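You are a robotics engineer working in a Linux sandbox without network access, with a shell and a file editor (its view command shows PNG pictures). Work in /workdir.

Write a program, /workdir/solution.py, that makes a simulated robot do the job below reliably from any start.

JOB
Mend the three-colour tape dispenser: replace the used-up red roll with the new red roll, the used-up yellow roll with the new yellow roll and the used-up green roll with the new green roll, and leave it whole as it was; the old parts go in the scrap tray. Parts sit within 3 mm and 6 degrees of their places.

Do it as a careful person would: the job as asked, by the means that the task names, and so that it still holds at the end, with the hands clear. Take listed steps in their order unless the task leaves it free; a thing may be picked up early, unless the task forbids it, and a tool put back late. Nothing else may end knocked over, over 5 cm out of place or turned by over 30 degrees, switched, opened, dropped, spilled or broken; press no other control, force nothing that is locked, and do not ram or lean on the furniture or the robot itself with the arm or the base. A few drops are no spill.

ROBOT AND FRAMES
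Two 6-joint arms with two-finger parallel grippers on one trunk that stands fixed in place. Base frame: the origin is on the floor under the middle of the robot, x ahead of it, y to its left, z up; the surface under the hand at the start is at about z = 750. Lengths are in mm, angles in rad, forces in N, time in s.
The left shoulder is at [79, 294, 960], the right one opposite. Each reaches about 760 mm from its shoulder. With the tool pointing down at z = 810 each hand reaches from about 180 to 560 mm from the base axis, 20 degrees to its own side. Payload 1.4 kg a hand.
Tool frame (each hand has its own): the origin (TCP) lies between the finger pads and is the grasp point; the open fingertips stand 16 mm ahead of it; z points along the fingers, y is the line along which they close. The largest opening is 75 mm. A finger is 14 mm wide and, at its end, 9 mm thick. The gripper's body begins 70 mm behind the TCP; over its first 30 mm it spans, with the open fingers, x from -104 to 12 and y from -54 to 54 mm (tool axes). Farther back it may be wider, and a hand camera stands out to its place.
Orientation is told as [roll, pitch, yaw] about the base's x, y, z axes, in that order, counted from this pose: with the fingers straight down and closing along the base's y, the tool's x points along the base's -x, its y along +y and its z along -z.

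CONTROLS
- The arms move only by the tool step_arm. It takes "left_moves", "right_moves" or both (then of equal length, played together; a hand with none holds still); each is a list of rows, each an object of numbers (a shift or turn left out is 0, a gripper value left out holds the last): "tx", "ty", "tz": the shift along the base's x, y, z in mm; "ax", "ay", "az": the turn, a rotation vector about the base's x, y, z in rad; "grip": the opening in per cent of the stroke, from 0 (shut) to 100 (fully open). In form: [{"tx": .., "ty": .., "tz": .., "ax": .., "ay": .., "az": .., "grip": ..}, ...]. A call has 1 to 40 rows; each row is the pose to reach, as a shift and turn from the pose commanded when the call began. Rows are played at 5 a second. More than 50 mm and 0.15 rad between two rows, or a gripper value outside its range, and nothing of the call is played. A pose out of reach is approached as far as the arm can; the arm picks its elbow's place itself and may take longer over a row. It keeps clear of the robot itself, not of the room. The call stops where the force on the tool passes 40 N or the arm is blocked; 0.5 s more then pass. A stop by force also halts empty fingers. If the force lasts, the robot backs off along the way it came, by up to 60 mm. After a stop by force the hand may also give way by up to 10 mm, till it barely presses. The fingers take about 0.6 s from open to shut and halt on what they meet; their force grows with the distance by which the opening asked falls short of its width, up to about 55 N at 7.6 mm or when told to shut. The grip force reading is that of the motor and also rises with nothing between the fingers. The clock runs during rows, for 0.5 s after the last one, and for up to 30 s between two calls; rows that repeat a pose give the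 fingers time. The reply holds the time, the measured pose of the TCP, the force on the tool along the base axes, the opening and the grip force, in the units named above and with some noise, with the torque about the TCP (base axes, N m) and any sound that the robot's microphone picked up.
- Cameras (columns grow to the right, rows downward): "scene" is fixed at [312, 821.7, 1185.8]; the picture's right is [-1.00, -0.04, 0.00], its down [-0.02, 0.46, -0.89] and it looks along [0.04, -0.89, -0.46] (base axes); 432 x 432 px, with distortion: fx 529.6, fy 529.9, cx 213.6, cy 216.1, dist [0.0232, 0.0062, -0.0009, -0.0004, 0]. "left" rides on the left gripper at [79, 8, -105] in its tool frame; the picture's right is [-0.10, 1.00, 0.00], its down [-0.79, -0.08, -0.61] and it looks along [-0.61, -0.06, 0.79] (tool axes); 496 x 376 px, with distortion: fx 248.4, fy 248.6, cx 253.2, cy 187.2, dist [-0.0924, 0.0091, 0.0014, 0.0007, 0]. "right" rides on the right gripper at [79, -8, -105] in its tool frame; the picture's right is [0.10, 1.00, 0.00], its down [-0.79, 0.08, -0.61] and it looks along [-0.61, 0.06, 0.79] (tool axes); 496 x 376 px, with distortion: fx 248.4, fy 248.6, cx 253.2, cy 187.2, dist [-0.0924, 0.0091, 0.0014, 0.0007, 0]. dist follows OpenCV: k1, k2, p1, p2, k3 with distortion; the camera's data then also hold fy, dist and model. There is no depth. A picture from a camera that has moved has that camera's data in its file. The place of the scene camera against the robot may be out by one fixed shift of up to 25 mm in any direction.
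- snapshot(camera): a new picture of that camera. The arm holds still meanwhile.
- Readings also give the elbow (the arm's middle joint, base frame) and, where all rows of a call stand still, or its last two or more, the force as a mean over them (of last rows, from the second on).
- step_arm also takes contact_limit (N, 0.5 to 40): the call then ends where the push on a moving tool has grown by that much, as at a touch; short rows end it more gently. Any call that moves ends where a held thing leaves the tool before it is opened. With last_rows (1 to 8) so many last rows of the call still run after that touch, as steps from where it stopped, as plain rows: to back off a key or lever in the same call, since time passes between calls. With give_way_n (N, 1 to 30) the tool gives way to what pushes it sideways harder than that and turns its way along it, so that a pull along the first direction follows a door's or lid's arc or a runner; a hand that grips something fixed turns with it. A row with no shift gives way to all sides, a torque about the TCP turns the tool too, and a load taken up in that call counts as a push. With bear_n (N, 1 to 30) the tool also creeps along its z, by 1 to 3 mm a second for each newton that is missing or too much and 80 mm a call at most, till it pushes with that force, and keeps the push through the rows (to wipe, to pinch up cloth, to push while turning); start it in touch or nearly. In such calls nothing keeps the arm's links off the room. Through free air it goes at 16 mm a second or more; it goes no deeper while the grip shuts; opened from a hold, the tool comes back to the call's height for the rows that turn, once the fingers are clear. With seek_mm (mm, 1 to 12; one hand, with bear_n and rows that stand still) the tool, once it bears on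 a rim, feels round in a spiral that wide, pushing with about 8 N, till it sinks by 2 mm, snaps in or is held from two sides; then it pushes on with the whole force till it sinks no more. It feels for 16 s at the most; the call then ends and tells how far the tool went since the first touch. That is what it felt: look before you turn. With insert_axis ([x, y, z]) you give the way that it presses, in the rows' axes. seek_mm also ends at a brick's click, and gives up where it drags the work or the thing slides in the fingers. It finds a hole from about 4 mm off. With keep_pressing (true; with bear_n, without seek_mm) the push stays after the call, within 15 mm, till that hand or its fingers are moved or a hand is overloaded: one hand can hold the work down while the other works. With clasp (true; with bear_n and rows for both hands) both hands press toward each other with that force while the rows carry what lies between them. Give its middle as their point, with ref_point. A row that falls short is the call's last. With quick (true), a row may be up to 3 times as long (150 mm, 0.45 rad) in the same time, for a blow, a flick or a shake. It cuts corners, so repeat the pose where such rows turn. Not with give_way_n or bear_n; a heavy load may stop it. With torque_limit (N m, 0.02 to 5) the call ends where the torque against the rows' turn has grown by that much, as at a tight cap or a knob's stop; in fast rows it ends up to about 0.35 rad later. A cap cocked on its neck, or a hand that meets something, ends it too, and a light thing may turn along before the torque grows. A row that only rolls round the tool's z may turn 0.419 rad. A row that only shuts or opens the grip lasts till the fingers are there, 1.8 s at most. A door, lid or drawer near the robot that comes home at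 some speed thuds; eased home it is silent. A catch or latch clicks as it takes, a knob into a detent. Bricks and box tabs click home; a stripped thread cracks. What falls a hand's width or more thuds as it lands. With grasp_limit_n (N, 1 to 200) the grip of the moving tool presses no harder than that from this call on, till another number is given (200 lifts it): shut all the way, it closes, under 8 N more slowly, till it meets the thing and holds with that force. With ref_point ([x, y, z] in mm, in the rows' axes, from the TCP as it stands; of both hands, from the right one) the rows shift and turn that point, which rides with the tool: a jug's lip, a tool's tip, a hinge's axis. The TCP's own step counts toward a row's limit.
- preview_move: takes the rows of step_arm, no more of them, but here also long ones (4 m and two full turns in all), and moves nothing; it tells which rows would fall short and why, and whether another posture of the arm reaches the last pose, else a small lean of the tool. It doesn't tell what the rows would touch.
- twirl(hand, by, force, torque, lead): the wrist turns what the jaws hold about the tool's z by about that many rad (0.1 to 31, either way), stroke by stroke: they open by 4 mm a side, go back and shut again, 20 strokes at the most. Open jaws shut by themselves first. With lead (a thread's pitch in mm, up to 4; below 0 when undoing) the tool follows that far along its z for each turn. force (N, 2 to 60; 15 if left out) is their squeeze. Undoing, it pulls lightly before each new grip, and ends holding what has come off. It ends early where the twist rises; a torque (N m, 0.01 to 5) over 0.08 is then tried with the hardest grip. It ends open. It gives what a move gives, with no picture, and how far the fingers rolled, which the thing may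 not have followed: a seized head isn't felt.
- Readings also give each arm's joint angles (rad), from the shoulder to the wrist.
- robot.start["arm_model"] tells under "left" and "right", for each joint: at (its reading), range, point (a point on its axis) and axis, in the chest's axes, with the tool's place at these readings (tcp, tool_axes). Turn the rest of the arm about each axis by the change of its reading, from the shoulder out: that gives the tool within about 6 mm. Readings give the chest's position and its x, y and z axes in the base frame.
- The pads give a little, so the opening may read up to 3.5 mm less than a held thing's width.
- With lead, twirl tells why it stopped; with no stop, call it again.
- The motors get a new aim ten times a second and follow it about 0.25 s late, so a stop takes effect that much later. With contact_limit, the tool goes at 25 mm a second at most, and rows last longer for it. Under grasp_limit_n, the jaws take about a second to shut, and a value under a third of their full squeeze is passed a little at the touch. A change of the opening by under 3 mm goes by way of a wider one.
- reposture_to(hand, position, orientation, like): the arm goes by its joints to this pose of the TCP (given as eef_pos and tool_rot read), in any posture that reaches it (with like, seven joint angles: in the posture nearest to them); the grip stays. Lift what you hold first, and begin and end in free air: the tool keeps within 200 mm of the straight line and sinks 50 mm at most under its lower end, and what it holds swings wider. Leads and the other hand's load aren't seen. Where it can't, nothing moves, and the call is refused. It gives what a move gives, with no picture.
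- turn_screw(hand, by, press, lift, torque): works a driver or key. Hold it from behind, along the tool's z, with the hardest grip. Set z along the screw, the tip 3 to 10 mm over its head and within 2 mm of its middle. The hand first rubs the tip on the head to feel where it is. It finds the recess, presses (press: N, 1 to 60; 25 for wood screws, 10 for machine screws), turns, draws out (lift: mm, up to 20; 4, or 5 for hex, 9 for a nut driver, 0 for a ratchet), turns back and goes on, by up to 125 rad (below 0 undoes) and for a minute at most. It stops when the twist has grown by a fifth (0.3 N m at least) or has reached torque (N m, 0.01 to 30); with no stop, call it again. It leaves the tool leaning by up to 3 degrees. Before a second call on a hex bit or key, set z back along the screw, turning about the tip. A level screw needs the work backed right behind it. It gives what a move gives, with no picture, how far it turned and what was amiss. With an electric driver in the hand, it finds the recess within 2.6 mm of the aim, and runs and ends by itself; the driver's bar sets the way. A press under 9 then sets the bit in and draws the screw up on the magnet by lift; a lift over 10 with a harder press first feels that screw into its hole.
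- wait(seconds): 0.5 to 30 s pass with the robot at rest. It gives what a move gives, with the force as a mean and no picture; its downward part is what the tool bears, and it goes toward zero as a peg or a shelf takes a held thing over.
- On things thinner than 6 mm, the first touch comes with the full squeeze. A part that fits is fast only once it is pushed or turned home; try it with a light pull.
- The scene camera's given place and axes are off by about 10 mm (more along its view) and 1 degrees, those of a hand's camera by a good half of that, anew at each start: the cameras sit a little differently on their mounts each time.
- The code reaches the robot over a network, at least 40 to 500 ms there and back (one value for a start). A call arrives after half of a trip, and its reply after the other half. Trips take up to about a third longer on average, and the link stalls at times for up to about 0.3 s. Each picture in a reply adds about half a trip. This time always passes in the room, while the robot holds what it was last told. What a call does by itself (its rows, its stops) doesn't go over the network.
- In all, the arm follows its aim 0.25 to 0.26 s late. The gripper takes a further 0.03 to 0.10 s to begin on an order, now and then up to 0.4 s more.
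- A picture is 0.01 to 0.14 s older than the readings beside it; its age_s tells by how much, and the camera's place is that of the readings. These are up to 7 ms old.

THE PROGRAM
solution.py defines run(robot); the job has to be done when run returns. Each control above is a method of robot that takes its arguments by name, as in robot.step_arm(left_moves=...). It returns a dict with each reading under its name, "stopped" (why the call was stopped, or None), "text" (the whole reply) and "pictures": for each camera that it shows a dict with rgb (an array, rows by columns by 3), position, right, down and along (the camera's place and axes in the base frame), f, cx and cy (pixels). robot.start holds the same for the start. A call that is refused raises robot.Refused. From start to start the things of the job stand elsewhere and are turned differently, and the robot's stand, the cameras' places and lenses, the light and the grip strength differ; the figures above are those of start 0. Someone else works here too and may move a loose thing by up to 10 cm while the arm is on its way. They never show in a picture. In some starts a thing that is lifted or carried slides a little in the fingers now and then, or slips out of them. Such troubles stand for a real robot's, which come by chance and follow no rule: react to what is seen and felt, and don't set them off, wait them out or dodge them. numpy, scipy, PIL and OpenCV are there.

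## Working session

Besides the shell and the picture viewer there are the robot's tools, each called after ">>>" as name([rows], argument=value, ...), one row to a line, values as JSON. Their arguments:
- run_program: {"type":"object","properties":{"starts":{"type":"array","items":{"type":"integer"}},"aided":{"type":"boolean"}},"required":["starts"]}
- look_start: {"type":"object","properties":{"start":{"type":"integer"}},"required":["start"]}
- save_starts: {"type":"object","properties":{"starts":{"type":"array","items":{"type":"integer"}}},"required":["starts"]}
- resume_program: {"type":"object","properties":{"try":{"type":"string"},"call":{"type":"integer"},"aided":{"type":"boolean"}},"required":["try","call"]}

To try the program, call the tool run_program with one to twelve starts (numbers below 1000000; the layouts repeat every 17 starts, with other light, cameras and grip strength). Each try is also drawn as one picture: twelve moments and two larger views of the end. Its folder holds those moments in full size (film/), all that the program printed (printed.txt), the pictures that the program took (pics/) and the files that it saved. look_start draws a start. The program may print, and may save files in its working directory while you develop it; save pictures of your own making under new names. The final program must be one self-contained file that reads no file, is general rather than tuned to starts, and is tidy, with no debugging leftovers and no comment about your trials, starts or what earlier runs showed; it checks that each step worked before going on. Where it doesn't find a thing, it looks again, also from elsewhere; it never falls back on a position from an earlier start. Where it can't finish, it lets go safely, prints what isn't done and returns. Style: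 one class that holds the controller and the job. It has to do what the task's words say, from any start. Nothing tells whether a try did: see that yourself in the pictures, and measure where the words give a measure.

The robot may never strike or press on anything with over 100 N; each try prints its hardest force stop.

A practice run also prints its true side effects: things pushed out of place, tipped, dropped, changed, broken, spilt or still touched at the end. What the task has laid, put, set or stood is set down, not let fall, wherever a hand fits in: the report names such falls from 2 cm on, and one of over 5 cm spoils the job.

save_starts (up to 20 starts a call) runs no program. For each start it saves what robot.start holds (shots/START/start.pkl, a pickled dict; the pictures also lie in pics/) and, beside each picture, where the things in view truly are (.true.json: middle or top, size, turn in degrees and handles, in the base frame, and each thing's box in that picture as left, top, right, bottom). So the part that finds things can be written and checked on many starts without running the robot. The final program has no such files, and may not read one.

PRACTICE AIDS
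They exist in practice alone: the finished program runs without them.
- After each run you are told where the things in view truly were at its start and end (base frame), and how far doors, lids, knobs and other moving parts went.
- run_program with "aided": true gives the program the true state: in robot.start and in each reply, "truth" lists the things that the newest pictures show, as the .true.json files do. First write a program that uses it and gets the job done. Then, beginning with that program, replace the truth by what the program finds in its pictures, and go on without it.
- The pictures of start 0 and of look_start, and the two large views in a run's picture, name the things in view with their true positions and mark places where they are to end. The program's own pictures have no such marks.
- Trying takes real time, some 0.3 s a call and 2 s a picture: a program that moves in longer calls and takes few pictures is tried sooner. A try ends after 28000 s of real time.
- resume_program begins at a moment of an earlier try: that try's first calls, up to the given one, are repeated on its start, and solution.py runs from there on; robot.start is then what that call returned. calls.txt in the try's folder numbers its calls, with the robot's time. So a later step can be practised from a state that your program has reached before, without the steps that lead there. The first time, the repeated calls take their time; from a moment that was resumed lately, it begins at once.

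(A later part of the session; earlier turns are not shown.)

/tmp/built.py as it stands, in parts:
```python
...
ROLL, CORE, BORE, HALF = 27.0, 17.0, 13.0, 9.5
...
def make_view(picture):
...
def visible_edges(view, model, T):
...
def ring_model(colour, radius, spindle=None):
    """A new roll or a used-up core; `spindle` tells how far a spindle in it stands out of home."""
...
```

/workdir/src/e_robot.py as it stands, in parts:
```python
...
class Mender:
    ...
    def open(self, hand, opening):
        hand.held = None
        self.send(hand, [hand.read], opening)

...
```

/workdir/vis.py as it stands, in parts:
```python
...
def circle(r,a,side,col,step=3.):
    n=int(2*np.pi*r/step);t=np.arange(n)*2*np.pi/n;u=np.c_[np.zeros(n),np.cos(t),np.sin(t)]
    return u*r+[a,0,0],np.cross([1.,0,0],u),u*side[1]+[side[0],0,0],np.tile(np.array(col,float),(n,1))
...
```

```bash
cd /workdir && cat src/c_models.py src/d_find.py
```

```text
# ------------------------------------------------------------------------ shapes of the things

def lines(items, step, trim=1.0):
    """Edges along straight lines, each given as start, end, inner side and change of colour."""
    rows = []
    for start, end, inward, change in items:
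        start, span = np.array(start, float), np.subtract(end, start)
        count = max(1, round((norm(span) - 2 * trim) / step) + 1)
        for t in np.linspace(trim, norm(span) - trim, count + 2)[1:-1]:
            rows.append([start + unit(span) * t, unit(span), inward, change])
    return tuple(np.array(rows, float).reshape(-1, 4, 3).transpose(1, 0, 2))


def arc(eye, radius, place, inward, change, facing=(-1.0, 1.0)):
    """Edges on a circle round x where the mantle faces the eye so much; inward is (x, radial)."""
    t = np.linspace(0, 2 * np.pi, int(2.4 * radius), endpoint=False)
    out = np.c_[np.zeros(len(t)), np.cos(t), np.sin(t)]
    toward = (unit(eye - out * radius - X * place) * out).sum(1)
    out = out[(toward > facing[0]) & (toward < facing[1])]
    return (out * radius + X * place, np.cross(X, out), out * inward[1] + X * inward[0],
            np.tile(change, (len(out), 1)))


def flanks(eye, radius, start, end, change):
    """The two straight edges in a cylinder's outline."""
    distance, items = np.hypot(eye[1], eye[2]), []
    for side in (-1, 1) if distance > radius + 1 else ():
        t = np.arctan2(eye[2], eye[1]) + side * np.arccos(radius / distance)
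        out = np.array([0, np.cos(t), np.sin(t)])
        items.append((out * radius + X * start, out * radius + X * end, -out, change))
    return lines(items, 2.0, 0.0)


def rims(eye, radius, start, end, change):
    """The round edges in a cylinder's outline."""
    return [arc(eye, radius, place, (0, -1), change, (-1, -0.05)) if side * (eye[0] - place) > 0
            else arc(eye, radius, place, (-side, 0), change, (0.1, 1))
            for side, place in ((-1, start), (1, end))]


def joined(parts):
    return tuple(np.concatenate(arrays) for arrays in zip(*parts))


def spindle_solids(grow):
    return [cylinder(DRUM, -SPINDLE, HALF, grow), cylinder(COLLAR, HALF, SPINDLE, grow),
            cylinder(2.5, -PIN, PIN, grow, 8)]


def ring_model(colour, radius, spindle=None):
    """A new roll or a used-up core; `spindle` tells how far a spindle in it stands out of home."""
    hue = HUE[colour]
    solids = [cylinder(radius, -HALF, HALF, -0.4)]
    if spindle is not None:
        solids += moved(shift(X * spindle), spindle_solids(0.7))

    def model(eye):
        face = np.sign(eye[0]) * HALF
        if radius == ROLL:
            parts = rims(eye, ROLL, -HALF, HALF, hue) + [flanks(eye, ROLL, -HALF, HALF, hue)]
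            parts.append(arc(eye, CORE, face, (0, 1), hue * 0.5 + DARK * 0.7))
        else:
            parts = rims(eye, CORE, -HALF, HALF, LIGHT) + [flanks(eye, CORE, -HALF, HALF, LIGHT)]
            parts += [arc(eye, CORE, side * 3.2, (-side, 0), hue + DARK * 0.36, (0.25, 1)) for side in (-1, 1)]
        if spindle is None:
            parts.append(arc(eye, BORE, face, (0, 1), LIGHT))
        return joined(parts), solids
    return model


def spindle_model(eye):
    parts = [flanks(eye, DRUM, 3 - SPINDLE, HALF, DARK), flanks(eye, COLLAR, HALF, SPINDLE, DARK),
             rims(eye, DRUM, 3 - SPINDLE, HALF, DARK)[0], rims(eye, COLLAR, HALF, SPINDLE, DARK)[1]]
    return joined(parts), [cylinder(DRUM, 3 - SPINDLE, HALF, -0.4), cylinder(COLLAR, HALF, SPINDLE, -0.4)]


def dispenser_shape():
    half, base, slot = 7.35, -30.7, 3.7
    outer = 81 + half
    wall = [(-46.5, -8.8), (-25, 12), (-7.9, 12), (7.9, 12), (24, 12), (50, -0.3)]
    brow, foot = np.array([0, 84.8, -0.3]), np.array([0, 97.3, base])
    items, solids = [], []
    for x in (-81, -27, 27, 81):
        for side in (-1, 1):
            face = x + side * half
            items += [((face, *wall[k]), (face, *wall[k + 1]), -side * X, LIGHT if abs(face) < 85 else ANY)
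                      for k in (0, 1, 3, 4)]
            items.append(((x - half, side * 7.9, 12), (x + half, side * 7.9, 12), side * Y, LIGHT))
        for outline in ([(-46.5, base), *wall[:3], (-slot, 5.4), (-slot, base)],
                        [(slot, base), (slot, 5.4), *wall[3:], (50, base)],
                        [(-slot, base), (slot, base), (slot, -2.5), (-slot, -2.5)]):
            solids.append(solid([(x + side * half, *p) for p in outline for side in (-1, 1)], -0.4))
    front = [(50, base), wall[-1], brow[1:], foot[1:]]
    solids.append(solid([(side * outer, *p) for p in front for side in (-1, 1)], -0.4))
    for colour, x in BAY.items():
        items.append(((x - 27 + half, *wall[-1]), (x + 27 - half, *wall[-1]), Y, LIGHT))
        left, right, hue = X * (x - 13.9), X * (x + 13.9), HUE[colour]
        for a, b in ((np.array([0, 54, -0.3]), np.array([0, 72, -0.3])),
                     (brow + (foot - brow) * 0.22 + Y * 0.3, brow + (foot - brow) * 0.77 + Y * 0.3)):
            items += [(a + left, a + right, b - a, hue), (b + left, b + right, a - b, hue),
                      (a + left, b + left, X, hue), (a + right, b + right, -X, hue)]
    for side in (-1, 1):
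        items.append(((side * outer, -46.5, base), foot + side * outer * X, Z, LIGHT))
        items.append(((side * outer, *wall[-1]), brow + side * outer * X, -side * X, ANY))
    items.append((foot - outer * X, foot + outer * X, Z, LIGHT))
    return lines(items, 4.0, 0.0), solids + [box((-89.5, -54, -AXLE_HEIGHT), (89.5, 100, base - 1))]


DISPENSER_EDGES, DISPENSER_SOLIDS = dispenser_shape()
FINGER = [(6.5, 15, 2.7), (-6.4, 15, 2.7), (6.5, -12, 7.5), (-25.5, -12, 7.5), (6.5, -48, 22.4),
          (-38, -30, 10), (6.5, -62, 24), (-62, -48, 14), (-100, -62, 14)]


def finger_model(width):
    """The outline of both fingers as their own camera sees it; FINGER holds x, z and thickness."""
    items = []
    for side in (-1, 1):
        def at(x, z, thick):
            return np.array([x, side * (width / 2 + thick), z])
        tip, heel = at(6.5, 15, 0), at(-6.4, 15, 0)
        items += [(tip, at(*FINGER[0]), -Z, DARK), (at(*FINGER[0]), at(*FINGER[2]), -side * Y, DARK),
                  (at(*FINGER[2]), at(6.5, -43, 20.3), -side * Y, DARK), (tip, heel, side * Y, DARK),
                  (heel, at(-32, -21, 0), side * Y, DARK)]
    edges = joined([lines(items, 2.0, 0.5), lines(items[::5], 0.4, 0.6)])
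    return lambda eye: (edges, [])


def hand_solids(width, grow):
    solids = [box((-104, -58, -100), (12, 58, -60))]
    for side in (-1, 1):
        for part in (FINGER[:4], FINGER[2:6], FINGER[4:]):
            corners = [(x, side * (width / 2 + k * thick), z) for x, z, thick in part for k in (0, 1)]
            solids.append(solid(corners, grow))
    return solids


def nominal_camera(hand):
    right, along = unit([-0.0975 * SIDE[hand], 0.9952, 0]), np.array([-0.6091, -0.0596 * SIDE[hand], 0.7908])
    along = unit(along - right * (along @ right))
    return pose(np.c_[right, np.cross(along, right), along], (79.2, 7.7 * SIDE[hand], -104.3))


def hand_points(width):
    """Points on the outline of a hand and of its camera, in the tool's frame."""
    items = []
    for side in (-1, 1):
        for edge in (FINGER[0:7:2], FINGER[1:6:2] + FINGER[7:], FINGER[:2]):
            for k in (0, 1):
                corners = [(x, side * (width / 2 + k * thick), z) for x, z, thick in edge]
                items += zip(corners, corners[1:])
    body = lattice((58, 29), (54, 27), (15, 30)) + (-46, 0, -70)
    lens = lattice((19, 19), (22, 22), (15, 15)) + (90, 0, -115)
    wrist = lattice((35, 35), (35, 35), (40, 40)) + (0, 0, -140)
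    return np.concatenate([np.linspace(a, b, 9) for a, b in items] + [body, lens, wrist])


def in_hand(tilt, along, depth):
    """A thing's pose in the tool's frame: its axis is `tilt` degrees off the way back along the
    fingers, and the point `along` its axis lies `depth` ahead of the TCP."""
    axis = np.array([-np.sin(np.radians(tilt)), 0, -np.cos(np.radians(tilt))])
    return axis_pose(Z * depth - axis * along, axis, np.cross(axis, Y))


HAND_POINTS = hand_points(STROKE)
TRUNK = [box((-150, -445, 780), (160, 445, 852)), box((0, 250, 850), (110, 350, 1050)),
         box((0, -350, 850), (110, -250, 1050))]


def used_core(colour, spindle=0):
    return Record(name=f"used-up {colour} roll", radius=CORE, force=12, model=ring_model(colour, CORE, spindle),
                  solids=[cylinder(CORE + 1, -HALF - 1, HALF + 1)] + spindle_solids(1))


def new_roll(colour, spindle=None):
    return Record(name=f"new {colour} roll", radius=ROLL, force=18, model=ring_model(colour, ROLL, spindle),
                  solids=[cylinder(ROLL + 1, -HALF - 1, HALF + 1)] + spindle_solids(1))


BARE_SPINDLE = Record(name="spindle", radius=COLLAR, force=18, model=spindle_model, solids=spindle_solids(1))


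# ------------------------------------------------------------------- finding things by colour

def colour_blobs(view, colour):
    """The middles and areas of the patches of one of the tapes' colours."""
    image = cv2.GaussianBlur(view.image, (0, 0), 0.8)
    level = image.mean(2)
    plain = (image.max(2) - image.min(2) < 0.3 * level) & (level > 60)
    if plain.any():
        image = image / unit(np.median(image[plain], 0))
    hue, saturation, value = cv2.split(cv2.cvtColor(np.float32(image / 441), cv2.COLOR_RGB2HSV))
    middle, spread, least = {"red": (0, 16, 0.5), "yellow": (46, 12, 0.55), "green": (135, 28, 0.38)}[colour]
    mask = (np.abs((hue - middle + 180) % 360 - 180) < spread) & (saturation > least) & (value > 0.1)
    _, _, stats, middles = cv2.connectedComponentsWithStats(mask.astype(np.uint8))
    return [(middle, stat[4]) for middle, stat in zip(middles[1:], stats[1:]) if stat[4] >= 10]


def on_desk(point):
    return 120 < point[0] < 760 and abs(point[1]) < 620


def dispenser_guesses(view):
    """Poses of the dispenser that rows of red, yellow and green patches suggest."""
    guesses = []
    for ahead, height in ((63, 0), (91, -15), (0, 10)):
        spots = {}
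        for colour in COLOURS:
            pixels = [middle for middle, _ in colour_blobs(view, colour)]
            places = on_level(view, pixels, TABLE + AXLE_HEIGHT + height) if pixels else []
            spots[colour] = [p for p in places if on_desk(p)]
        for red in spots["red"]:
            for green in spots["green"]:
                middle = (red + green) / 2
                if abs(norm(red - green) - 108) < 22 and any(norm(p - middle) < 12 for p in spots["yellow"]):
                    guess = axis_pose(middle, red - green, Z) @ shift((0, -ahead, -height))
                    if all(apart(guess, other)[0] > 10 for other in guesses):
                        guesses.append(guess)
    return guesses


def roll_guesses(view, colour):
    """Places of patches that are about as large as a new roll."""
    guesses = []
    for middle, area in colour_blobs(view, colour):
        place = on_level(view, middle, TABLE + 13)[0]
        size = area * (norm(place - view.camera[:3, 3]) / view.focal[0]) ** 2
        if on_desk(place) and 400 < size < 5000:
            guesses.append(place - Z * 3)
    return guesses


def top_view(view, cells, height, image):
    """An image of the view sampled at the cells of a level plane, and which cells it shows."""
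    points = np.c_[cells.reshape(-1, 2), np.full(cells[..., 0].size, height)]
    pixels, seen = in_sight(view, apply(inverse(view.camera), points))
    pixels = pixels.reshape(cells.shape).astype(np.float32)
    return cv2.remap(image, pixels, None, cv2.INTER_LINEAR), seen.reshape(cells.shape[:2])


def tray_edges():
    items = []
    for k in (0, 1):
        for side in (-1, 1):
            out, along = side * np.eye(3)[k], np.eye(3)[1 - k] * (TRAY.half[1 - k] - 14)
            for height in (2, TRAY.rim - 1):
                middle = out * TRAY.half[k] + Z * height
                items.append((middle - along, middle + along, -out, DARK))
    return lines(items, 5.0)


def tray_model(eye, edges=tray_edges()):
    points, _, inward, _ = edges
    near_side = ((points - eye) * inward).sum(1) > 0
    outline = near_side == (points[:, 2] < TRAY.rim / 2)
    return tuple(a[outline] for a in edges), []


CELL = 4.0
CELLS = np.stack(np.meshgrid(np.arange(100, 780, CELL), np.arange(-640, 640, CELL), indexing="ij"), -1)


def tray_guesses(view):
    """Poses at which a dark patch of the scrap tray's size lies in lighter surroundings."""
    grey, seen = top_view(view, CELLS, TABLE + TRAY.rim / 2, view.image.mean(2))
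    if seen.sum() < 1500:
        return []
    dark = np.where(seen, np.where(grey < 0.55 * np.percentile(grey[seen], 70), 1, -1), 0).astype(np.float32)
    offsets, found = lattice((140, CELL), (140, CELL)), []
    for degrees in range(0, 180, 10):
        local = offsets @ spin(Z, degrees)[:2, :2]
        beyond = (np.abs(local) - TRAY.half).max(1).reshape(71, 71)
        inner, outer = beyond < -6, (beyond > 14) & (beyond < 34)
        inside = cv2.filter2D(dark, -1, inner / np.float32(inner.sum()), borderType=cv2.BORDER_CONSTANT)
        around = cv2.filter2D(dark, -1, outer / np.float32(outer.sum()), borderType=cv2.BORDER_CONSTANT)
        match = np.minimum(inside, -1.5 * around) + 0.3 * (inside - around)
        cell = np.unravel_index(match.argmax(), match.shape)
        found.append((match[cell], shift((*CELLS[cell], TABLE)) @ spin(Z, degrees)))
    return [T for match, T in sorted(found, key=lambda f: -f[0])[:3] if match > 0.6]

def bare_cells(view):
    """Which cells of the desk a view shows, and which of them look like its bare top."""
    soft = cv2.GaussianBlur(view.image, (0, 0), 1.3)
    slope = np.hypot(cv2.Sobel(soft, -1, 1, 0), cv2.Sobel(soft, -1, 0, 1)).max(2) / (8 * soft.mean(2) + 80)
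    colour, seen = top_view(view, CELLS, TABLE, soft)
    eye = view.camera[:3, 3]
    seen &= np.linalg.norm(CELLS - eye[:2], axis=2) < 1.6 * (eye[2] - TABLE)
    smooth = seen & (top_view(view, CELLS, TABLE, slope)[0] < 0.018)
    sample = colour[smooth & (CELLS[..., 0] > 280) & (colour.mean(2) > 60)]
    if len(sample) < 200:
        return seen & False, seen & False
    ratio = colour / np.median(sample, 0)
    level = ratio.mean(2)
    return seen, smooth & (np.ptp(ratio, axis=2) < 0.16 * level) & (level > 0.62) & (level < 1.3)


def cell_of(points):
    index = np.rint((np.asarray(points)[..., :2] - CELLS[0, 0]) / CELL).astype(int)
    return tuple(np.moveaxis(np.clip(index, 0, np.array(CELLS.shape[:2]) - 1), -1, 0))
```

```bash
cd /workdir && cat src/e_robot.py src/f_see.py
```

```text
# ------------------------------------------------------------------------------------ the robot

REACH_MARGIN = 0.12
SAFE_HEIGHT = TABLE + 110
DOWN = np.diag([-1.0, 1.0, -1.0])
TERM_DOUBT = np.radians([2, 2, 2, 2, 2, 2, 0, 0.3, 0.4, 2, 2, 2, 0, 0, 0, 0.4, 0.4, 0.4])
STANDS_OUT = PIN - HALF
SPARE = 16
CROWDED = 250
SIDE_GRIPS = [in_hand(tilt, along, 9) for tilt, along in ((113, -2), (119, 0), (125, 2))]
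TOP_GRIPS = [in_hand(tilt, 0, 12) for tilt in (17, 25, 32, 39, 4, -8, -18)]
COLLAR_GRIPS = [in_hand(tilt, 14, 8) for tilt in (17, 25, 32)]
HANDOVER = axis_pose((400, 50, 905), (0.28, 0.77, 0.57), Z)


class Trouble(Exception):
    """A step did not go as it should."""


class Mender:
    """Both arms, what they know of the desk, and the job."""

    def __init__(self, robot):
        self.robot, start = robot, robot.start
        chest = pose(np.transpose(start["chest axes"]), start["chest position"])
        self.hands = [Record(name=name, arm=make_arm(start["arm_model"][name], chest), held=None,
                             camera=nominal_camera(name), terms=slice(18 * k, 18 * k + 18))
                      for k, name in enumerate(SIDE)]
        self.left, self.right = self.hands
        self.left.other, self.right.other = self.right, self.left
        self.read(start)
        for hand in self.hands:
            hand.mount = inverse(hand.read) @ make_view(start["pictures"][hand.name]).camera
        # The joint errors of both arms and the dispenser's x, y and heading, with their covariance.
        self.belief = np.zeros(39)
        self.doubt = np.diag(np.r_[TERM_DOUBT, TERM_DOUBT, 50, 50, 0.3] ** 2)
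        self.dispenser = self.tray = None
        self.rolls, self.scrap = {}, []
        self.bays = dict.fromkeys(COLOURS, CORE)
        self.bare = np.zeros(CELLS.shape[:2])

    # ---------------------------------------------------------------------------- moving

    def read(self, reply):
        for hand in self.hands:
            rotation = Rotation.from_euler("xyz", reply[hand.name + "_tool_rot"]).as_matrix() @ DOWN
            hand.read = pose(rotation, reply[hand.name + "_eef_pos"])
            hand.q = solve(hand.arm, hand.read, np.array(reply[hand.name + "_joint angles"])[hand.arm.used])[0]
            hand.width = reply[hand.name + "_gripper_width"]

    def errors(self, hand, q):
        return joint_errors(self.belief[hand.terms], joint_loads(hand.arm, q))

    def tool(self, hand, q=None):
        """Where the tool truly is at these joint readings, as far as is known."""
        q = hand.q if q is None else q
        return forward(hand.arm, q + self.errors(hand, q))[0]

    def joints_for(self, hand, T, near=None):
        """The joint readings at which the tool truly has this pose, and their margin."""
        true, margin = solve(hand.arm, T, near)
        q = true - self.errors(hand, true - self.errors(hand, true))
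        return q, min(margin, (q - hand.arm.range[:, 0]).min(), (hand.arm.range[:, 1] - q).min())

    def reaches(self, hand, T, rise=0):
        """Whether the hand can have this pose and rise straight from it, clear of the trunk."""
        q = None
        for height in np.linspace(0, rise, 3 if rise else 1):
            q, margin = self.joints_for(hand, shift(Z * height) @ T, q)
            if margin < REACH_MARGIN or not self.clear_of_trunk(hand, q):
                return False
        return True

    def clear_of_trunk(self, hand, q):
        return all(clearance(apply(T, HAND_POINTS), TRUNK) > room
                   for T, room in ((forward(hand.arm, q)[0], 7), (self.tool(hand, q), 3)))

    def send(self, hand, path, opening=None, **options):
        """Play poses, given as they are to be read, as rows."""
        base, count = hand.read, int(np.ceil(len(path) / np.ceil(len(path) / 20)))
        for first in range(0, len(path), count):
            rows = []
            for T in path[first:first + count]:
                change = np.r_[T[:3, 3] - base[:3, 3], turn_of(T @ inverse(base))]
                rows.append(dict(zip(("tx", "ty", "tz", "ax", "ay", "az"), change.tolist())))
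            if opening is not None:
                rows[0]["grip"] = float(min(100, 100 * opening / STROKE))
            reply = self.robot.step_arm(**{hand.name + "_moves": rows}, **options)
            self.read(reply)
            if reply["stopped"]:
                raise Trouble(f"the {hand.name} arm stopped: {reply['stopped']}")
            base = T

    def line(self, hand, T, step=15, opening=None):
        """Move straight to a true pose."""
        goal = forward(hand.arm, self.joints_for(hand, T, hand.q)[0])[0]
        distance, turning = apart(hand.read, goal)
        count = int(max(distance / step, turning / 0.1)) + 1
        self.send(hand, [blend(hand.read, goal, (k + 1) / count) for k in range(count)], opening)

    def settle(self, hand, T, within=1.0, tries=4):
        """Work off what the joints' friction leaves of the way; tell whether that succeeded."""
        for _ in range(tries):
            if apart(self.tool(hand), T)[0] < within:
                break
            self.line(hand, T)
        return apart(self.tool(hand), T)[0] < within + 2

    def approach(self, hand, T, way=Z, gaps=(22, 8), within=1.2):
        """Come to a pose from the given side, mending the course at each gap."""
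        for gap in gaps:
            self.line(hand, shift(way * gap) @ T, 10)
        self.line(hand, T, 6)
        return self.settle(hand, T, within, 3)

    def withdraw(self, hand, way=Z, distance=50):
        self.line(hand, shift(way * distance) @ self.tool(hand), 10)

    def lowest(self, hand, T):
        return apply(T, HAND_POINTS)[:, 2].min() - (20 if hand.held else 0)

    def joint_path(self, hand, stops):
        """Joint readings from stop to stop, near enough to each other for rows."""
        path = []
        for a, b in zip(stops, stops[1:]):
            poses = [forward(hand.arm, q)[0] for q in np.linspace(a, b, 13)]
            steps = np.array([apart(A, B) for A, B in zip(poses, poses[1:])])
            path += list(np.linspace(a, b, int(12 * (steps / (32 if hand.held else 42, 0.13)).max()) + 2)[1:])
        return path

    def travel(self, hand, T, opening=None):
        """Go to a pose by the joints, above everything on the desk."""
        now = self.tool(hand)
        if norm(now[:2, 3] - T[:2, 3]) < 25 and apart(now, T)[1] < 0.6:
            return self.line(hand, T, 25, opening)
        goal, margin = self.joints_for(hand, T)
        if margin < 0:
            raise Trouble(f"a place is out of the {hand.name} arm's reach")
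        for extra in (0, 25, 50, 80, 120):
            stops = []
            for end, q in ((now, hand.q), (T, goal)):
                rise = max(0, SAFE_HEIGHT - self.lowest(hand, end)) + extra
                outward = (end[:3, 3] - hand.arm.points[0]) * (1, 1, 0)
                way = Z + unit(outward) * np.interp(norm(outward), (230, 280, 460, 540), (0.4, 0, 0, -0.5))
                stops.append(self.joints_for(hand, shift(way * rise) @ end, q)[0] if rise else q)
            if all(self.lowest(hand, self.tool(hand, q)) > SAFE_HEIGHT - 12 and self.clear_of_trunk(hand, q)
                   for q in np.linspace(*stops, 10)):
                break
        path = self.joint_path(hand, [hand.q, *stops, goal])
        self.send(hand, [forward(hand.arm, q)[0] for q in path], opening)
        if not self.settle(hand, T, 10, 1):
            raise Trouble(f"the {hand.name} hand did not get where it should")

    def park(self, hand):
        side = SIDE[hand.name]
        T = shift((330, 340 * side, 970)) @ spin(Z, 10 * side) @ pose(DOWN) @ spin(Y, -10)
        if apart(self.tool(hand), T)[0] > 30:
            self.travel(hand, T)

    def open(self, hand, opening):
        hand.held = None
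        self.send(hand, [hand.read], opening)

    def shut(self, hand, thing, place):
        """Grip a thing gently, and make sure by the opening that it is what the fingers hold."""
        self.send(hand, [hand.read], 0, grasp_limit_n=thing.force)
        if not -4 < hand.width - 2 * thing.radius < 2:
            width = hand.width
            self.open(hand, 2 * thing.radius + 16)
            raise Trouble(f"the {hand.name} hand closed to {width} mm on the {thing.name}")
        hand.held, hand.holds = thing, self.between_pads(inverse(self.tool(hand)) @ place, True)

    @staticmethod
    def between_pads(T, centred=False):
        """The nearest pose that the pads allow to a round thing, with its y along the tool's."""
        axis = T[:3, 0] * (1, 0, 1)
        return axis_pose(T[:3, 3] * (1, not centred, 1), axis, np.cross(axis, Y))

    # ---------------------------------------------------------------------------- seeing

    def view_from(self, hand, picture):
        view = make_view(picture)
        view.hand, view.width = hand, hand.width
        view.q = solve(hand.arm, view.camera @ inverse(hand.mount), hand.q)[0]
        view.other = (hand.other.q, hand.other.width)
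        return self.placed(view)

    def placed(self, view):
        """Give a hand's view its true place, and the hands that block it."""
        hand = view.hand
        view.camera = self.tool(hand, view.q) @ hand.camera
        other = inverse(view.camera) @ self.tool(hand.other, view.other[0])
        view.solids = (moved(inverse(hand.camera), hand_solids(view.width, 1.0))
                       + moved(other, hand_solids(view.other[1], 1.5)))
        return view

    def snap(self, hand):
        return self.view_from(hand, self.robot.snapshot(camera=hand.name)["pictures"][hand.name])

    def look(self, hand):
        """Take a picture; measure what the hand holds, and learn the arm's errors where possible."""
        view = self.snap(hand)
        hand.q, hand.read = view.q, forward(hand.arm, view.q)[0]
        blocked = []
        if hand.held:
            found = fit(view, hand.held.model, inverse(hand.camera) @ hand.holds, 8, 0.15)
            if found.score > 0.55:
                hand.holds = self.between_pads(hand.camera @ found.T)
            blocked = moved(inverse(hand.camera) @ hand.holds, hand.held.solids)
        view.solids += blocked
        view.dispenser = self.spot_dispenser(view, self.dispenser)
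        if view.dispenser:
            self.learn(view, view.dispenser)
            self.placed(view).solids += blocked
            self.dispenser = view.camera @ view.dispenser.T
        return view

    def measure(self, view, model, guess, slack, play, keep=3):
        found = fit(view, model, inverse(view.camera) @ guess, slack, play, keep)
        found.place = view.camera @ found.T
        return found

    def best(self, view, model, guesses, slack, play, score, count):
        """The best of the fits from several guesses, if it is good enough."""
        fits = [self.measure(view, model, guess, slack, play, 2) for guess in guesses]
        return max((f for f in fits if f.score > score and f.count > count),
                   key=lambda f: f.score * f.count, default=None)

    def dispenser_model(self, _eye):
        filled = [cylinder(radius + 1, BAY[colour] - SPINDLE, BAY[colour] + SPINDLE) if radius == CORE
                  else cylinder(radius + 1, BAY[colour] - HALF - 2, BAY[colour] + HALF + 2)
                  for colour, radius in self.bays.items() if radius]
        return DISPENSER_EDGES, DISPENSER_SOLIDS + filled

    def spot_dispenser(self, view, expected=None):
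        found = None
        if expected is not None:
            found = self.best(view, self.dispenser_model, [expected], 10, 0.05, 0.66, 120)
        return found or self.best(view, self.dispenser_model, dispenser_guesses(view), 15, 0.08, 0.66, 200)

    def spot_tray(self, view):
        return self.best(view, tray_model, tray_guesses(view), 20, 0.06, 0.7, 45)

    def spot_roll(self, view, colour):
        guesses = [axis_pose(place, Z, X) for place in roll_guesses(view, colour)]
        return self.best(view, ring_model(colour, ROLL), guesses, 22, 0.05, 0.65, 55)

    def learn(self, view, found):
        """Update the joint errors from a sight of the dispenser, which stands level on the desk."""
        hand, loads = view.hand, joint_loads(view.hand.arm, view.q)
        moved_since = np.diag(np.r_[np.zeros(36), 60, 60, 0.4] ** 2)
        for doubt in (self.doubt, self.doubt + moved_since):
            belief = self.belief
            for _ in range(3):
                tool, points, axes = forward(hand.arm, view.q + joint_errors(belief[hand.terms], loads))
                seen = tool @ hand.camera @ found.T
                stands = pose(turn(Z * belief[38]), (*belief[36:38], TABLE + AXLE_HEIGHT))
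                miss = np.r_[seen[:3, 3] - stands[:3, 3], turn_of(seen @ inverse(stands))]
                J = np.r_[np.cross(axes, seen[:3, 3] - points).T, axes.T]
                H = np.zeros((6, 39))
                H[:, hand.terms] = np.c_[J, J * loads, J * np.tanh(loads / 0.1)]
                H[[0, 1, 5], [36, 37, 38]] = -1
                axes = np.kron(np.eye(2), (tool @ hand.camera)[:3, :3])
                S = (H @ doubt @ H.T + 4 * axes @ found.spread @ axes.T + J @ J.T * 0.0015 ** 2
                     + np.diag(np.repeat([0.5, 0.003], 3) ** 2))
                surprise = H @ (belief - self.belief) - miss
                gain = doubt @ H.T @ np.linalg.inv(S)
                belief = self.belief + gain @ surprise
            if surprise @ np.linalg.solve(S, surprise) < 40:
                self.belief, self.doubt = belief, doubt - gain @ S @ gain.T
                return

    def viewpoints(self, hand, target, distances):
        """Poses of a hand, high above the desk, from which its camera sees a point over the fingers."""
        heading = target - hand.arm.points[0]
        for distance in distances:
            for yaw, lean, side in lattice((90, 45), (25, 25), (20, 20)):
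                T = (spin(Z, np.degrees(np.arctan2(heading[1], heading[0])) + yaw) @ pose(DOWN)
                     @ spin(X, side) @ spin(Y, -lean - 5))
                T = shift(target - apply(T @ hand.camera, unit([0, -0.3, 1]) * distance)) @ T
                crowded = norm(T[:2, 3] - self.tool(hand.other)[:2, 3]) < 260
                if self.lowest(hand, T) > SAFE_HEIGHT and not crowded and self.reaches(hand, T):
                    yield T

    def calibrate(self, hand, views):
        """Look at the dispenser from unlike postures, to place the camera and learn the joints' errors."""
        middle = apply(self.dispenser, (0, 23, 0))
        choices = [(T, self.joints_for(hand, T)[0]) for T in self.viewpoints(hand, middle, (230, 320))]
        for _ in range(min(4, len(choices))):
            T, _ = max(choices, key=lambda c: min(norm((c[1] - v.q) * (2, 2, 1, 1, 1, 0.5)) for v in views))
            self.travel(hand, T)
            views.append(self.snap(hand))
        self.park(hand)
        views.append(self.snap(hand))
        fits = []
        for view in views:
            view.solids = []
            fits.append(fit(view, finger_model(view.width), inverse(hand.camera), 14, 0.008))
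        fits = sorted(fits, key=lambda f: -f.score * f.count)[:3]
        hand.camera = inverse(blend(blend(fits[0].T, fits[1].T, 0.5), fits[-1].T, 1 / 3))
        for view in views:
            found = self.spot_dispenser(self.placed(view), self.dispenser)
            if found:
                self.learn(view, found)
                self.dispenser = self.placed(view).camera @ found.T

    def note(self, views):
        """Note where the views show the scrap tray, the new rolls and bare desk."""
        def surest(fits):
            return max(filter(None, fits), key=lambda f: f.score ** 2 * f.count / f.T[2, 3], default=None)
        tray = surest(self.spot_tray(view) for view in views)
        if tray:
            self.tray = tray.place
        for colour in COLOURS:
            roll = self.bays[colour] != ROLL and surest(self.spot_roll(view, colour) for view in views)
            if roll:
                self.rolls[colour] = roll.place[:3, 3]
        for view in views:
            seen, bare = bare_cells(view)
            self.bare += 4.0 * bare - seen

    def survey(self):
        """Find the dispenser and calibrate both arms on it."""
        pictures = self.robot.start["pictures"]
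        views = {hand.name: [self.view_from(hand, pictures[hand.name])] for hand in self.hands}
        scene = make_view(pictures["scene"])
        found = self.spot_dispenser(views["right"][0]) or self.spot_dispenser(views["left"][0]) \
            or self.spot_dispenser(scene)
        self.dispenser = found.place
        self.belief[36:] = *found.place[:2, 3], np.arctan2(found.place[1, 0], found.place[0, 0])
        self.park(self.left)
        for hand in (self.right, self.left):
            self.calibrate(hand, views[hand.name])
        self.note([self.placed(view) for view in views["left"] + views["right"]])
        self.views = views
```

```bash
cd /workdir && cat src/g_job.py dev.py sub.py
```

```text
    # ---------------------------------------------------------------------------- planning

    def relief(self):
        """How high things may stand on each cell of the desk."""
        heights = np.where(self.bare > 0, 0.0, 40.0)
        cells = np.dstack([CELLS, np.full(heights.shape, TABLE)])
        if self.tray is not None:
            beyond = (np.abs(apply(inverse(self.tray), cells)[..., :2]) - TRAY.half).max(2)
            heights[beyond < 10] = TRAY.rim
            heights[beyond < -10] = 0
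        for places, radius in ((self.rolls.values(), ROLL), (self.scrap, CORE)):
            for place in places:
                heights[np.linalg.norm(CELLS - place[:2], axis=2) < radius + 5] = 24
        local = apply(inverse(self.dispenser), cells)
        heights[(np.abs(local[..., 0]) < 96) & (np.abs(local[..., 1] - 23) < 84)] = 72
        return heights

    def from_above(self, hand, place, grips, radius=ROLL, heights=None):
        """The reachable tool pose, with one of these grips on an upright round thing, that keeps the
        hand clearest of the things around it; None if there is none."""
        heights = self.relief() if heights is None else heights
        heights = heights * (np.linalg.norm(CELLS - place[:2], axis=2) > radius + 8)
        outline, options = hand_points(2 * radius + SPARE), []
        for rank, grip in enumerate(grips):
            for yaw in range(-120, 121, 20):
                T = axis_pose(place, Z, hand.arm.points[0] - place) @ spin(X, yaw) @ inverse(grip)
                points = apply(T, outline)
                below = heights[cell_of(points)]
                crowding = np.maximum(0, TABLE + below + 5 - points[:, 2])[below > 0].sum()
                cost = crowding + 20 * rank + 0.3 * abs(yaw)
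                options.append(Record(T=T, grip=grip, crowding=crowding, cost=cost))
        options.sort(key=lambda option: option.cost)
        return next((option for option in options if self.reaches(hand, option.T, 60)), None)

    def workable(self, place, heights=None):
        """Whether the left hand can put a spindle into a roll at this place, and take the roll."""
        plans = (self.from_above(self.left, place + Z * lift, TOP_GRIPS[:3], ROLL, heights)
                 for lift in (0, 2 * STANDS_OUT))
        return all(plan and plan.crowding < CROWDED for plan in plans)

    def scrap_spot(self):
        """A free place in the scrap tray, in the tray's frame."""
        heights, options = self.relief(), []
        for x, y in sorted(lattice((50, 25), (24, 24)).tolist(), key=lambda p: abs(p[1]) / 2 - abs(p[0])):
            place = np.r_[apply(self.tray, (x, y, 0))[:2], TABLE + TRAY.floor + HALF]
            if all(norm((place - other)[:2]) > 46 for other in self.scrap):
                plan = self.from_above(self.left, place, [self.left.holds], CORE, heights)
                if plan:
                    options.append((plan.crowding, x, y))
                    if plan.crowding < 20:
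                        break
        if not options:
            raise Trouble("no free place in the scrap tray is in reach")
        return np.array([*min(options)[1:], 0])

    def at_bay(self, colour, grips):
        """The reachable tool pose, as upright as may be, that has a held thing in a bay."""
        for side in (0, -8, 8, -16, 16, -22, 22):
            for grip in grips:
                if self.reaches(self.right, self.bay(colour) @ spin(X, side) @ inverse(grip), 50):
                    return spin(X, side), grip
        raise Trouble(f"the {colour} bay is out of reach")

    def bay(self, colour):
        return self.dispenser @ shift(X * BAY[colour])

    def free_spot(self, colour, grip):
        """A bare place on the desk that both hands reach with room to spare."""
        heights = self.relief()
        room = cv2.distanceTransform(np.uint8(heights == 0), cv2.DIST_L2, 5) * CELL
        corners = [apply(self.dispenser, lattice((89, 89), (77, 77), (0, 1)) + (0, 23, 0)),
                   apply(self.tray, lattice((75, 75), (55, 55), (0, 1)))]
        edge = min([c[:, 0].min() for c in corners] + [place[0] - ROLL for place in self.rolls.values()])
        stretch = np.max([np.linalg.norm(CELLS - hand.arm.points[0][:2], axis=2) for hand in self.hands], 0)
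        merit = np.minimum(room, 65) - 0.25 * np.maximum(stretch - 480, 0)
        merit[(room < ROLL + 8) | (CELLS[..., 0] < max(edge + ROLL, 240)) | (stretch > 640)] = -np.inf
        for _ in range(12):
            cell = np.unravel_index(merit.argmax(), merit.shape)
            if merit[cell] == -np.inf:
                break
            spot = np.r_[CELLS[cell], TABLE + HALF]
            if self.from_above(self.right, spot, [grip], ROLL, heights) and self.workable(spot, heights):
                return spot
            merit[np.linalg.norm(CELLS - spot[:2], axis=2) < 25] = -np.inf
        raise Trouble(f"there is no free place for the new {colour} roll")

    # ---------------------------------------------------------------------------- the job

    def over(self, hand, place, grips, radius, find, rise=55):
        """Go above an upright thing and look for it; returns its place and the plan to reach it."""
        for _ in range(3):
            plan = self.from_above(hand, place, grips, radius)
            if plan is None:
                raise Trouble(f"a place is out of the {hand.name} arm's reach")
            self.travel(hand, shift(Z * rise) @ plan.T, None if hand.held else 2 * radius + SPARE)
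            seen = find(self.look(hand), place)
            if seen is None:
                raise Trouble("a thing is not where it was")
            plan.T, change, place = shift(seen - place) @ plan.T, norm(seen - place), seen
            if change < 18:
                return place, plan
        raise Trouble("a thing does not stay in its place")

    def finder(self, thing):
        def find(view, place):
            found = self.measure(view, thing.model, axis_pose(place, Z, X), 16, 0.03)
            return found.place[:3, 3] if found.score > 0.55 else None
        return find

    def pick(self, hand, thing, place, grips, held=None, height=0):
        """Take an upright thing from above and lift it."""
        held = held or thing
        place, plan = self.over(hand, place, grips, thing.radius, self.finder(thing))
        if not self.approach(hand, plan.T):
            raise Trouble(f"something keeps the {hand.name} hand from the {held.name}")
        self.shut(hand, held, axis_pose(place + Z * height, Z, X))
        self.withdraw(hand)
        return place

    def put_down(self, hand, T):
        self.approach(hand, T, gaps=(20,), within=2)
        self.open(hand, 2 * hand.held.radius + SPARE)
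        self.withdraw(hand)

    def stage(self, colour):
        """Bring the new roll to where the left hand can work on it."""
        if self.workable(self.rolls[colour]):
            return
        self.park(self.left)
        self.pick(self.right, new_roll(colour), self.rolls[colour], TOP_GRIPS)
        del self.rolls[colour]
        spot = self.free_spot(colour, self.right.holds)
        plan = self.from_above(self.right, spot, [self.right.holds])
        self.travel(self.right, shift(Z * 55) @ plan.T)
        self.look(self.right)
        self.put_down(self.right, plan.T @ plan.grip @ inverse(self.right.holds))
        self.rolls[colour] = spot

    def take_out(self, colour):
        """Lift the used-up roll with its spindle out of its bay."""
        hand, core = self.right, used_core(colour)
        self.park(self.left)
        side, grip = self.at_bay(colour, SIDE_GRIPS)
        self.travel(hand, shift(Z * 45) @ self.bay(colour) @ side @ inverse(grip), 2 * CORE + 14)
        view = self.look(hand)
        if not view.dispenser:
            raise Trouble("the dispenser is not where it was")
        place = self.bay(colour) @ side
        self.measure(view, core.model, place, 5, 0.03)
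        self.approach(hand, place @ inverse(grip))
        self.shut(hand, core, place)
        self.withdraw(hand)
        self.bays[colour] = 0
        self.look(hand)

    def hand_over(self, giver, grip):
        """Pass a ring on: the right hand holds it from the side, the left from the collar's end."""
        taker, thing = giver.other, giver.held
        quarter = spin(X, 90 * SIDE[giver.name])
        self.travel(giver, (HANDOVER if giver is self.right else HANDOVER @ spin(X, -90)) @ inverse(giver.holds))
        self.look(giver)
        place = self.tool(giver) @ giver.holds @ quarter
        ways = {"left": place[:3, 0], "right": (place if giver is self.left else place @ inverse(quarter))[:3, 2]}
        way = ways[taker.name]
        self.travel(taker, shift(way * 75) @ place @ inverse(grip), 2 * thing.radius + 15)
        for gap, slack in ((75, 15), (32, 5)):
            if gap < 75:
                self.line(taker, shift(way * gap) @ place @ inverse(grip))
            found = self.measure(self.look(taker), thing.model, place, slack, 0.04)
            if found.score < 0.5:
                raise Trouble(f"the {taker.name} hand does not see the {thing.name}")
            place = found.place
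        self.approach(taker, place @ inverse(grip), way, (20, 8))
        self.shut(taker, thing, place)
        self.open(giver, 2 * thing.radius + 15)
        self.withdraw(giver, ways[giver.name], 70)
        self.park(giver)
        self.look(taker)

    def scrap_core(self, colour):
        """Stand the used-up roll in the scrap tray; the tray's floor pushes the spindle half out."""
        hand = self.left
        spot, height = self.scrap_spot(), TABLE + TRAY.floor + HALF

        def find(view, _):
            found = self.measure(view, tray_model, self.tray, 20, 0.03)
            if found.score < 0.6:
                return None
            self.tray = found.place
            return np.r_[apply(self.tray, spot)[:2], height]
        place, plan = self.over(hand, np.r_[apply(self.tray, spot)[:2], height], [hand.holds], CORE, find, 60)
        self.put_down(hand, shift(Z) @ plan.T @ plan.grip @ inverse(hand.holds))
        self.scrap.append(place)

    def draw_spindle(self, colour):
        plan = self.from_above(self.left, self.rolls[colour] + Z * STANDS_OUT, COLLAR_GRIPS)
        grip = shift(plan.grip[:3, 0] * -STANDS_OUT) @ plan.grip
        self.scrap[-1] = self.pick(self.left, used_core(colour, STANDS_OUT), self.scrap[-1], [grip],
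                                   BARE_SPINDLE, STANDS_OUT)
        self.look(self.left)

    def thread(self, colour):
        """Put the spindle into the new roll, nose first, till its pin stands on the desk."""
        hand, roll = self.left, new_roll(colour)
        grip = hand.holds @ shift(-X * STANDS_OUT)
        place, plan = self.over(hand, self.rolls[colour], [grip], ROLL, self.finder(roll))

        def aim(gap):
            T = plan.T @ plan.grip
            return pose(T[:3, :3], place + Z * (STANDS_OUT + gap)) @ inverse(hand.holds)
        self.line(hand, aim(30))
        place = self.finder(roll)(self.look(hand), place)
        self.line(hand, aim(20))
        self.settle(hand, aim(17))
        if not self.approach(hand, aim(1), gaps=(8,), within=2):
            raise Trouble("the spindle does not go in")
        self.open(hand, 2 * COLLAR + 17)
        self.withdraw(hand, distance=30)
        self.rolls[colour] = place

    def lift_roll(self, colour):
        self.pick(self.left, new_roll(colour, STANDS_OUT), self.rolls[colour], TOP_GRIPS[:3], new_roll(colour, 0))
        del self.rolls[colour]
        self.look(self.left)

    def seat(self, colour):
        """Lower the new roll with its spindle into the bay."""
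        hand = self.right
        side, _ = self.at_bay(colour, [hand.holds])

        def aim(gap, along=-1.0):
            return self.bay(colour) @ shift((along, 0, gap)) @ side @ inverse(hand.holds)
        self.travel(hand, aim(52))
        self.look(hand)
        self.line(hand, aim(38))
        self.look(hand)
        self.line(hand, aim(33))
        self.settle(hand, aim(30), 0.8)
        if not self.approach(hand, aim(0), gaps=(22, 12), within=1.5):
            raise Trouble("the roll does not go in")
        self.settle(hand, aim(0, 1.0))
        self.look(hand)
        self.open(hand, 2 * ROLL + 12)
        self.withdraw(hand)
        self.bays[colour] = ROLL
        self.measure(self.look(hand), new_roll(colour, 0).model, self.bay(colour), 8, 0.1)

    def mend(self):
        self.survey()
        for colour in COLOURS:
            self.stage(colour)
            self.take_out(colour)
            self.hand_over(self.right, TOP_GRIPS[0])
            self.scrap_core(colour)
            self.draw_spindle(colour)
            self.thread(colour)
            self.lift_roll(colour)
            self.hand_over(self.left, SIDE_GRIPS[0])
            self.seat(colour)
        self.park(self.right)


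def run(robot):
    Mender(robot).mend()
# development wrapper: logs, overlays and truth comparison around the real program
import glob,os,pickle,time,traceback,sys
SRC=''.join(open(f).read() for f in sorted(glob.glob('/workdir/src/[a-z]_*.py')))
open('/tmp/built.py','w').write(SRC)
exec(compile(SRC,'/tmp/built.py','exec'))
np.set_printoptions(precision=1,suppress=True,linewidth=200)
G=Record(log=None,n=0,t=0,truth={},view=None,fits=[],calls=[],step='')
def say(*a):
    if G.log: print(f'[{G.n} t{G.t:.0f}]',*a,file=G.log,flush=True)
def draw(v,fits,s=2):
    im=cv2.resize((np.clip(v.image/200,0,1)**.75*255).astype(np.uint8),None,fx=s,fy=s,interpolation=cv2.INTER_CUBIC)
    for f in fits:
        if not hasattr(f,'pixels'): continue
        for q,g in zip(f.pixels,f.good):
            cv2.circle(im,tuple(((q+.5)*s*16-8).astype(int).tolist()),12,(0,255,255) if g else (255,0,255),-1,cv2.LINE_AA,4)
    return im
VIEWS=[]
_fit=fit
def fit(view,model,guess,slack,play,keep=3):
    f=_fit(view,model,guess,slack,play,keep)
    if not hasattr(view,'fits'): view.fits=[];VIEWS.append(view)
    view.fits.append(f);f.guess=guess
    return f
def flush(keep=0):
    while len(VIEWS)>keep:
        v=VIEWS.pop(0)
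        if hasattr(v,'n'): cv2.imwrite(f'dbg/{v.n:03d}_{v.hand.name[0]}.jpg',draw(v,[f for f in v.fits if f.score>.35] or v.fits)[...,::-1],[1,88])
class Spy:
    def __init__(s,r): s.r=r;s.start=r.start;s.Refused=r.Refused;s.keep(r.start)
    def keep(s,res):
        for t in res.get('truth',[]):
            if 'centre' in t and t['name']!='ribbed spindle': G.truth[t['name']]=t
        sp=[t for t in res.get('truth',[]) if t['name']=='ribbed spindle']
        if 'truth' in res: G.spindles=sp;G.fresh=res['truth']
        G.t=res.get('t',G.t)
    def __getattr__(s,k):
        def call(**kw):
            res=getattr(s.r,k)(**kw);G.n+=1;s.keep(res)
            odd=[l[:200] for l in res['text'].split('\n') if any(w in l for w in('reach','heard','short','left the','slip','meet'))]
            if odd or res.get('stopped'): say('!!',k,res.get('stopped'),odd)
            G.calls.append((k,kw,{a:b for a,b in res.items() if a!='pictures'}))
            return res
        return call
def tru(name):
    t=G.truth.get(name);return None if t is None else np.array(t['centre'])
def desc(T): return f'{T[:3,3]} ax{np.round(T[:3,0]*100).astype(int)}'
class Dev(Mender):
    def view_from(s,hand,picture):
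        v=super().view_from(hand,picture);v.n=G.n;v.picture=picture;v.truth=getattr(G,'fresh',None);return v
    def learn(s,view,found):
        b=s.belief.copy();seen=view.camera@found.T
        stands=pose(turn(Z*b[38]),(*b[36:38],795))
        super().learn(view,found)
        say(f'  learn {view.hand.name} v{view.n} {found.score:.2f}/{found.count} miss',seen[:3,3]-stands[:3,3],np.degrees(turn_of(seen@inverse(stands))),'REJECTED' if (b==s.belief).all() else '')
    def look(s,hand):
        before=hand.holds if hand.held else None
        v=super().look(hand)
        if hand.held:
            f=v.fits[0];raw=hand.camera@f.T
            say(f'  held {hand.held.name} {f.score:.2f}/{f.count}',desc(raw),'was',desc(before),'w',hand.width)
        save(s,v)
        return v
    def measure(s,view,model,guess,slack,play,keep=3):
        f=super().measure(view,model,guess,slack,play,keep)
        if sys._getframe(1).f_code.co_name not in('<listcomp>','best'): say(f'  measure v{getattr(view,"n","")} {f.score:.2f}/{f.count}',desc(f.place),'off',f.place[:3,3]-guess[:3,3],f'{angle(f.place[:3,0],guess[:3,0]):.1f}deg')
        return f
    def settle(s,hand,T,*a,**k):
        n=G.n;ok=super().settle(hand,T,*a,**k);now=s.tool(hand)
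        say(f'  settle {hand.name} {G.n-n} calls err',now[:3,3]-T[:3,3],f'{np.degrees(apart(now,T)[1]):.1f}deg',ok);return ok
    def shut(s,hand,thing,place):
        try: return super().shut(hand,thing,place)
        finally: say(f'  shut {hand.name} on {thing.name} w',hand.width,'f',G.calls[-1][2][hand.name+'_gripper_force'])
def save(s,v):
    hand=v.hand
    pickle.dump(dict(picture=v.picture,hand=hand.name,q=v.q,width=v.width,other=v.other,camera=v.camera,mount=hand.camera,solids=v.solids,truth=v.truth,step=G.step,
        held=hand.held and hand.held.name,holds=getattr(hand,'holds',None),fits=[(f.T,f.guess,f.score,f.count) for f in getattr(v,'fits',[])],dispenser=s.dispenser),open(f'dbg/{v.n:03d}_{hand.name[0]}.pkl','wb'))
def traced(name):
    base=getattr(Mender,name)
    def f(s,*a,**k):
        G.step=name;say('==',name,*[getattr(x,'name',x) for x in a if not isinstance(x,(np.ndarray,list))])
        try: r=base(s,*a,**k)
        except Trouble as e: say('TROUBLE in',name,e);raise
        if name=='survey':
            for h in s.hands:
                say('cam',h.name,h.camera[:3,3],'terms',np.degrees(s.belief[h.terms]).round(2).tolist())
                for v in s.views[h.name] if hasattr(s,'views') else (): save(s,v)
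            say('dispenser',desc(s.dispenser),tru('used-up yellow roll'),'tray',s.tray is not None and desc(s.tray),tru('scrap tray'))
            for c in COLOURS: say(c,s.rolls.get(c),tru(c+' roll'))
            cv2.imwrite('dbg/bare.png',np.uint8(255-s.relief()[::-1,::-1]*3))
        flush(2);return r
    setattr(Dev,name,f)
for name in STEPS if 'STEPS' in globals() else 'survey stage take_out hand_over scrap_core draw_spindle thread lift_roll seat inspect recover search pick put_down'.split():
    if hasattr(Mender,name): traced(name)
def run(robot):
    os.makedirs('dbg',exist_ok=True);G.log=open('log.txt','w');t0=time.process_time()
    m=Dev(Spy(robot));G.m=m
    try: m.mend()
    except Trouble as e: say('END',e)
    except Exception: say(traceback.format_exc()[-900:])
    flush();pickle.dump(G.calls,open('calls.pkl','wb'));say('cpu',time.process_time()-t0)
def sub(f,a,b):
    f='/workdir/src/'+f if '/' not in f else f
    s=open(f).read();assert s.count(a)>=1,(f,a);open(f,'w').write(s.replace(a,b))
def between(f,a,b,new):
    f='/workdir/src/'+f if '/' not in f else f
    s=open(f).read();i=s.index(a);j=s.index(b,i);open(f,'w').write(s[:i]+new+s[j:])
```

```bash
cd /workdir && ls runs/012_start12 runs/012_start12/dbg && grep -v "learn\|cam \|0 calls" runs/012_start12/log.txt
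```

```text
runs/012_start12:
calls.pkl
calls.txt
dbg
film
film.png
log.txt
pics
printed.txt
solution.py

runs/012_start12/dbg:
000_l.jpg
000_l.pkl
000_r.jpg
000_r.pkl
003_r.jpg
003_r.pkl
006_r.jpg
006_r.pkl
008_r.jpg
008_r.pkl
011_r.jpg
011_r.pkl
013_r.jpg
013_r.pkl
015_l.jpg
015_l.pkl
018_l.jpg
018_l.pkl
020_l.jpg
020_l.pkl
022_l.jpg
022_l.pkl
024_l.jpg
024_l.pkl
026_r.jpg
026_r.pkl
034_r.jpg
034_r.pkl
040_r.jpg
040_r.pkl
046_r.jpg
046_r.pkl
048_r.jpg
048_r.pkl
050_l.jpg
050_l.pkl
bare.png
[0 t0] == survey
[24 t54] dispenser [313.6  41.  793.6] ax[63 78  0] [314.  35. 795.] tray [413.  288.6 750.4] ax[-91  42   0] [415. 280. 762.]
[24 t54] red [ 237.8 -136.6  759.4] [ 232. -138.  759.]
[24 t54] yellow [ 417.9 -123.7  748.8] [ 416. -126.  759.]
[24 t54] green [ 327.4 -273.7  758.1] [ 324. -271.  763.]
[24 t54] == stage red
[24 t54] == pick right new red roll
[26 t84]   measure v26 0.93/143 [ 234.6 -133.3  757.8] ax[  0  -1 100] off [-3.1  3.3 -1.6] 0.5deg
[30 t90]   settle right 1 calls err [-0.5 -0.4 -0.6] 0.3deg True
[31 t92]   shut right on new red roll w 52.8 f 14.2
[34 t98]   held new red roll 0.97/120 [-3.5 -0.1 13.3] ax[-62   0 -78] was [-1.5  0.  11.8] ax[-63   0 -78] w 52.8
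[34 t98] == put_down right
[38 t105] == take_out red
[40 t107]   measure v40 0.84/62 [347.5  80.9 793.7] ax[63 77 -1] off [0.3 0.2 0.1] 0.3deg
[44 t113]   shut right on used-up red roll w 33.4 f 11.9
[46 t115]   held used-up red roll 0.82/32 [-4.6 -0.   9.2] ax[-92   0  40] was [-2.9 -0.   8.6] ax[-92   0  39] w 33.4
[46 t115] == hand_over right
[48 t118]   held used-up red roll 0.75/30 [-3.4 -0.1  8. ] ax[-91   0  41] was [-4.6 -0.   9.2] ax[-92   0  40] w 33.4
[50 t123]   measure v50 0.33/8 [400.2  45.6 910.7] ax[28 77 57] off [ 0.6 -5.3 -0.1] 0.1deg
[50 t123] TROUBLE in hand_over the left hand does not see the used-up red roll
[50 t123] END the left hand does not see the used-up red roll
[50 t123] cpu 39.024409243
```

View /workdir/runs/012_start12/dbg/050_l.jpg

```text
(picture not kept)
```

```bash
cd /workdir && cat > lk.py <<'EOF'
# offline helper: load a saved look and try fits on it
import pickle,sys,numpy as np,cv2
import dev
from dev import *
def load(p):
    d=pickle.load(open(p,'rb'));v=make_view(d['picture']);v.camera=d['camera'];v.solids=list(d['solids']);v.d=d;return v
def show(v,items,out,s=6,box=None,pad=45):
    im=cv2.resize((np.clip(v.image/200,0,1)**.6*255).astype(np.uint8),None,fx=s,fy=s,interpolation=cv2.INTER_CUBIC)
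    allp=[]
    for it in items:
        if isinstance(it,tuple):
            p,px,n,c=visible_edges(v,it[0],it[1]);good=[None]*len(px)
        else:
            if not hasattr(it,'pixels'): continue
            px,good=it.pixels,it.good
        allp+=list(px)
        for q,g in zip(px,good):
            cv2.circle(im,tuple(((q+.5)*s*16-8).astype(int).tolist()),24,(255,255,0) if g is None else (0,255,255) if g else (255,0,255),-1,cv2.LINE_AA,4)
    if box is None:
        c=np.mean(allp,0);box=[c[0]-pad,c[1]-pad,c[0]+pad,c[1]+pad]
    x0,y0,x1,y1=[max(0,int(b*s)) for b in box]
    im=im[y0:y1,x0:x1]
    if out: cv2.imwrite(out,im[...,::-1])
    return im
EOF
python3 - <<'EOF'
from lk import *
v=load('runs/012_start12/dbg/050_l.pkl')
for f in v.d['fits']: print(f[2],f[3],f[0][:3,3])
T=v.d['fits'][-1][1]
m=ring_model('red',CORE,0)
a=show(v,[(m,T)],None,8,[200,60,300,160])
v.solids=[]
b=show(v,[],None,8,[200,60,300,160])
cv2.imwrite('v/a.png',np.hstack([a,b])[...,::-1])
EOF
```

```text
1.0 43 [  60.6 -195.   169.1]
```

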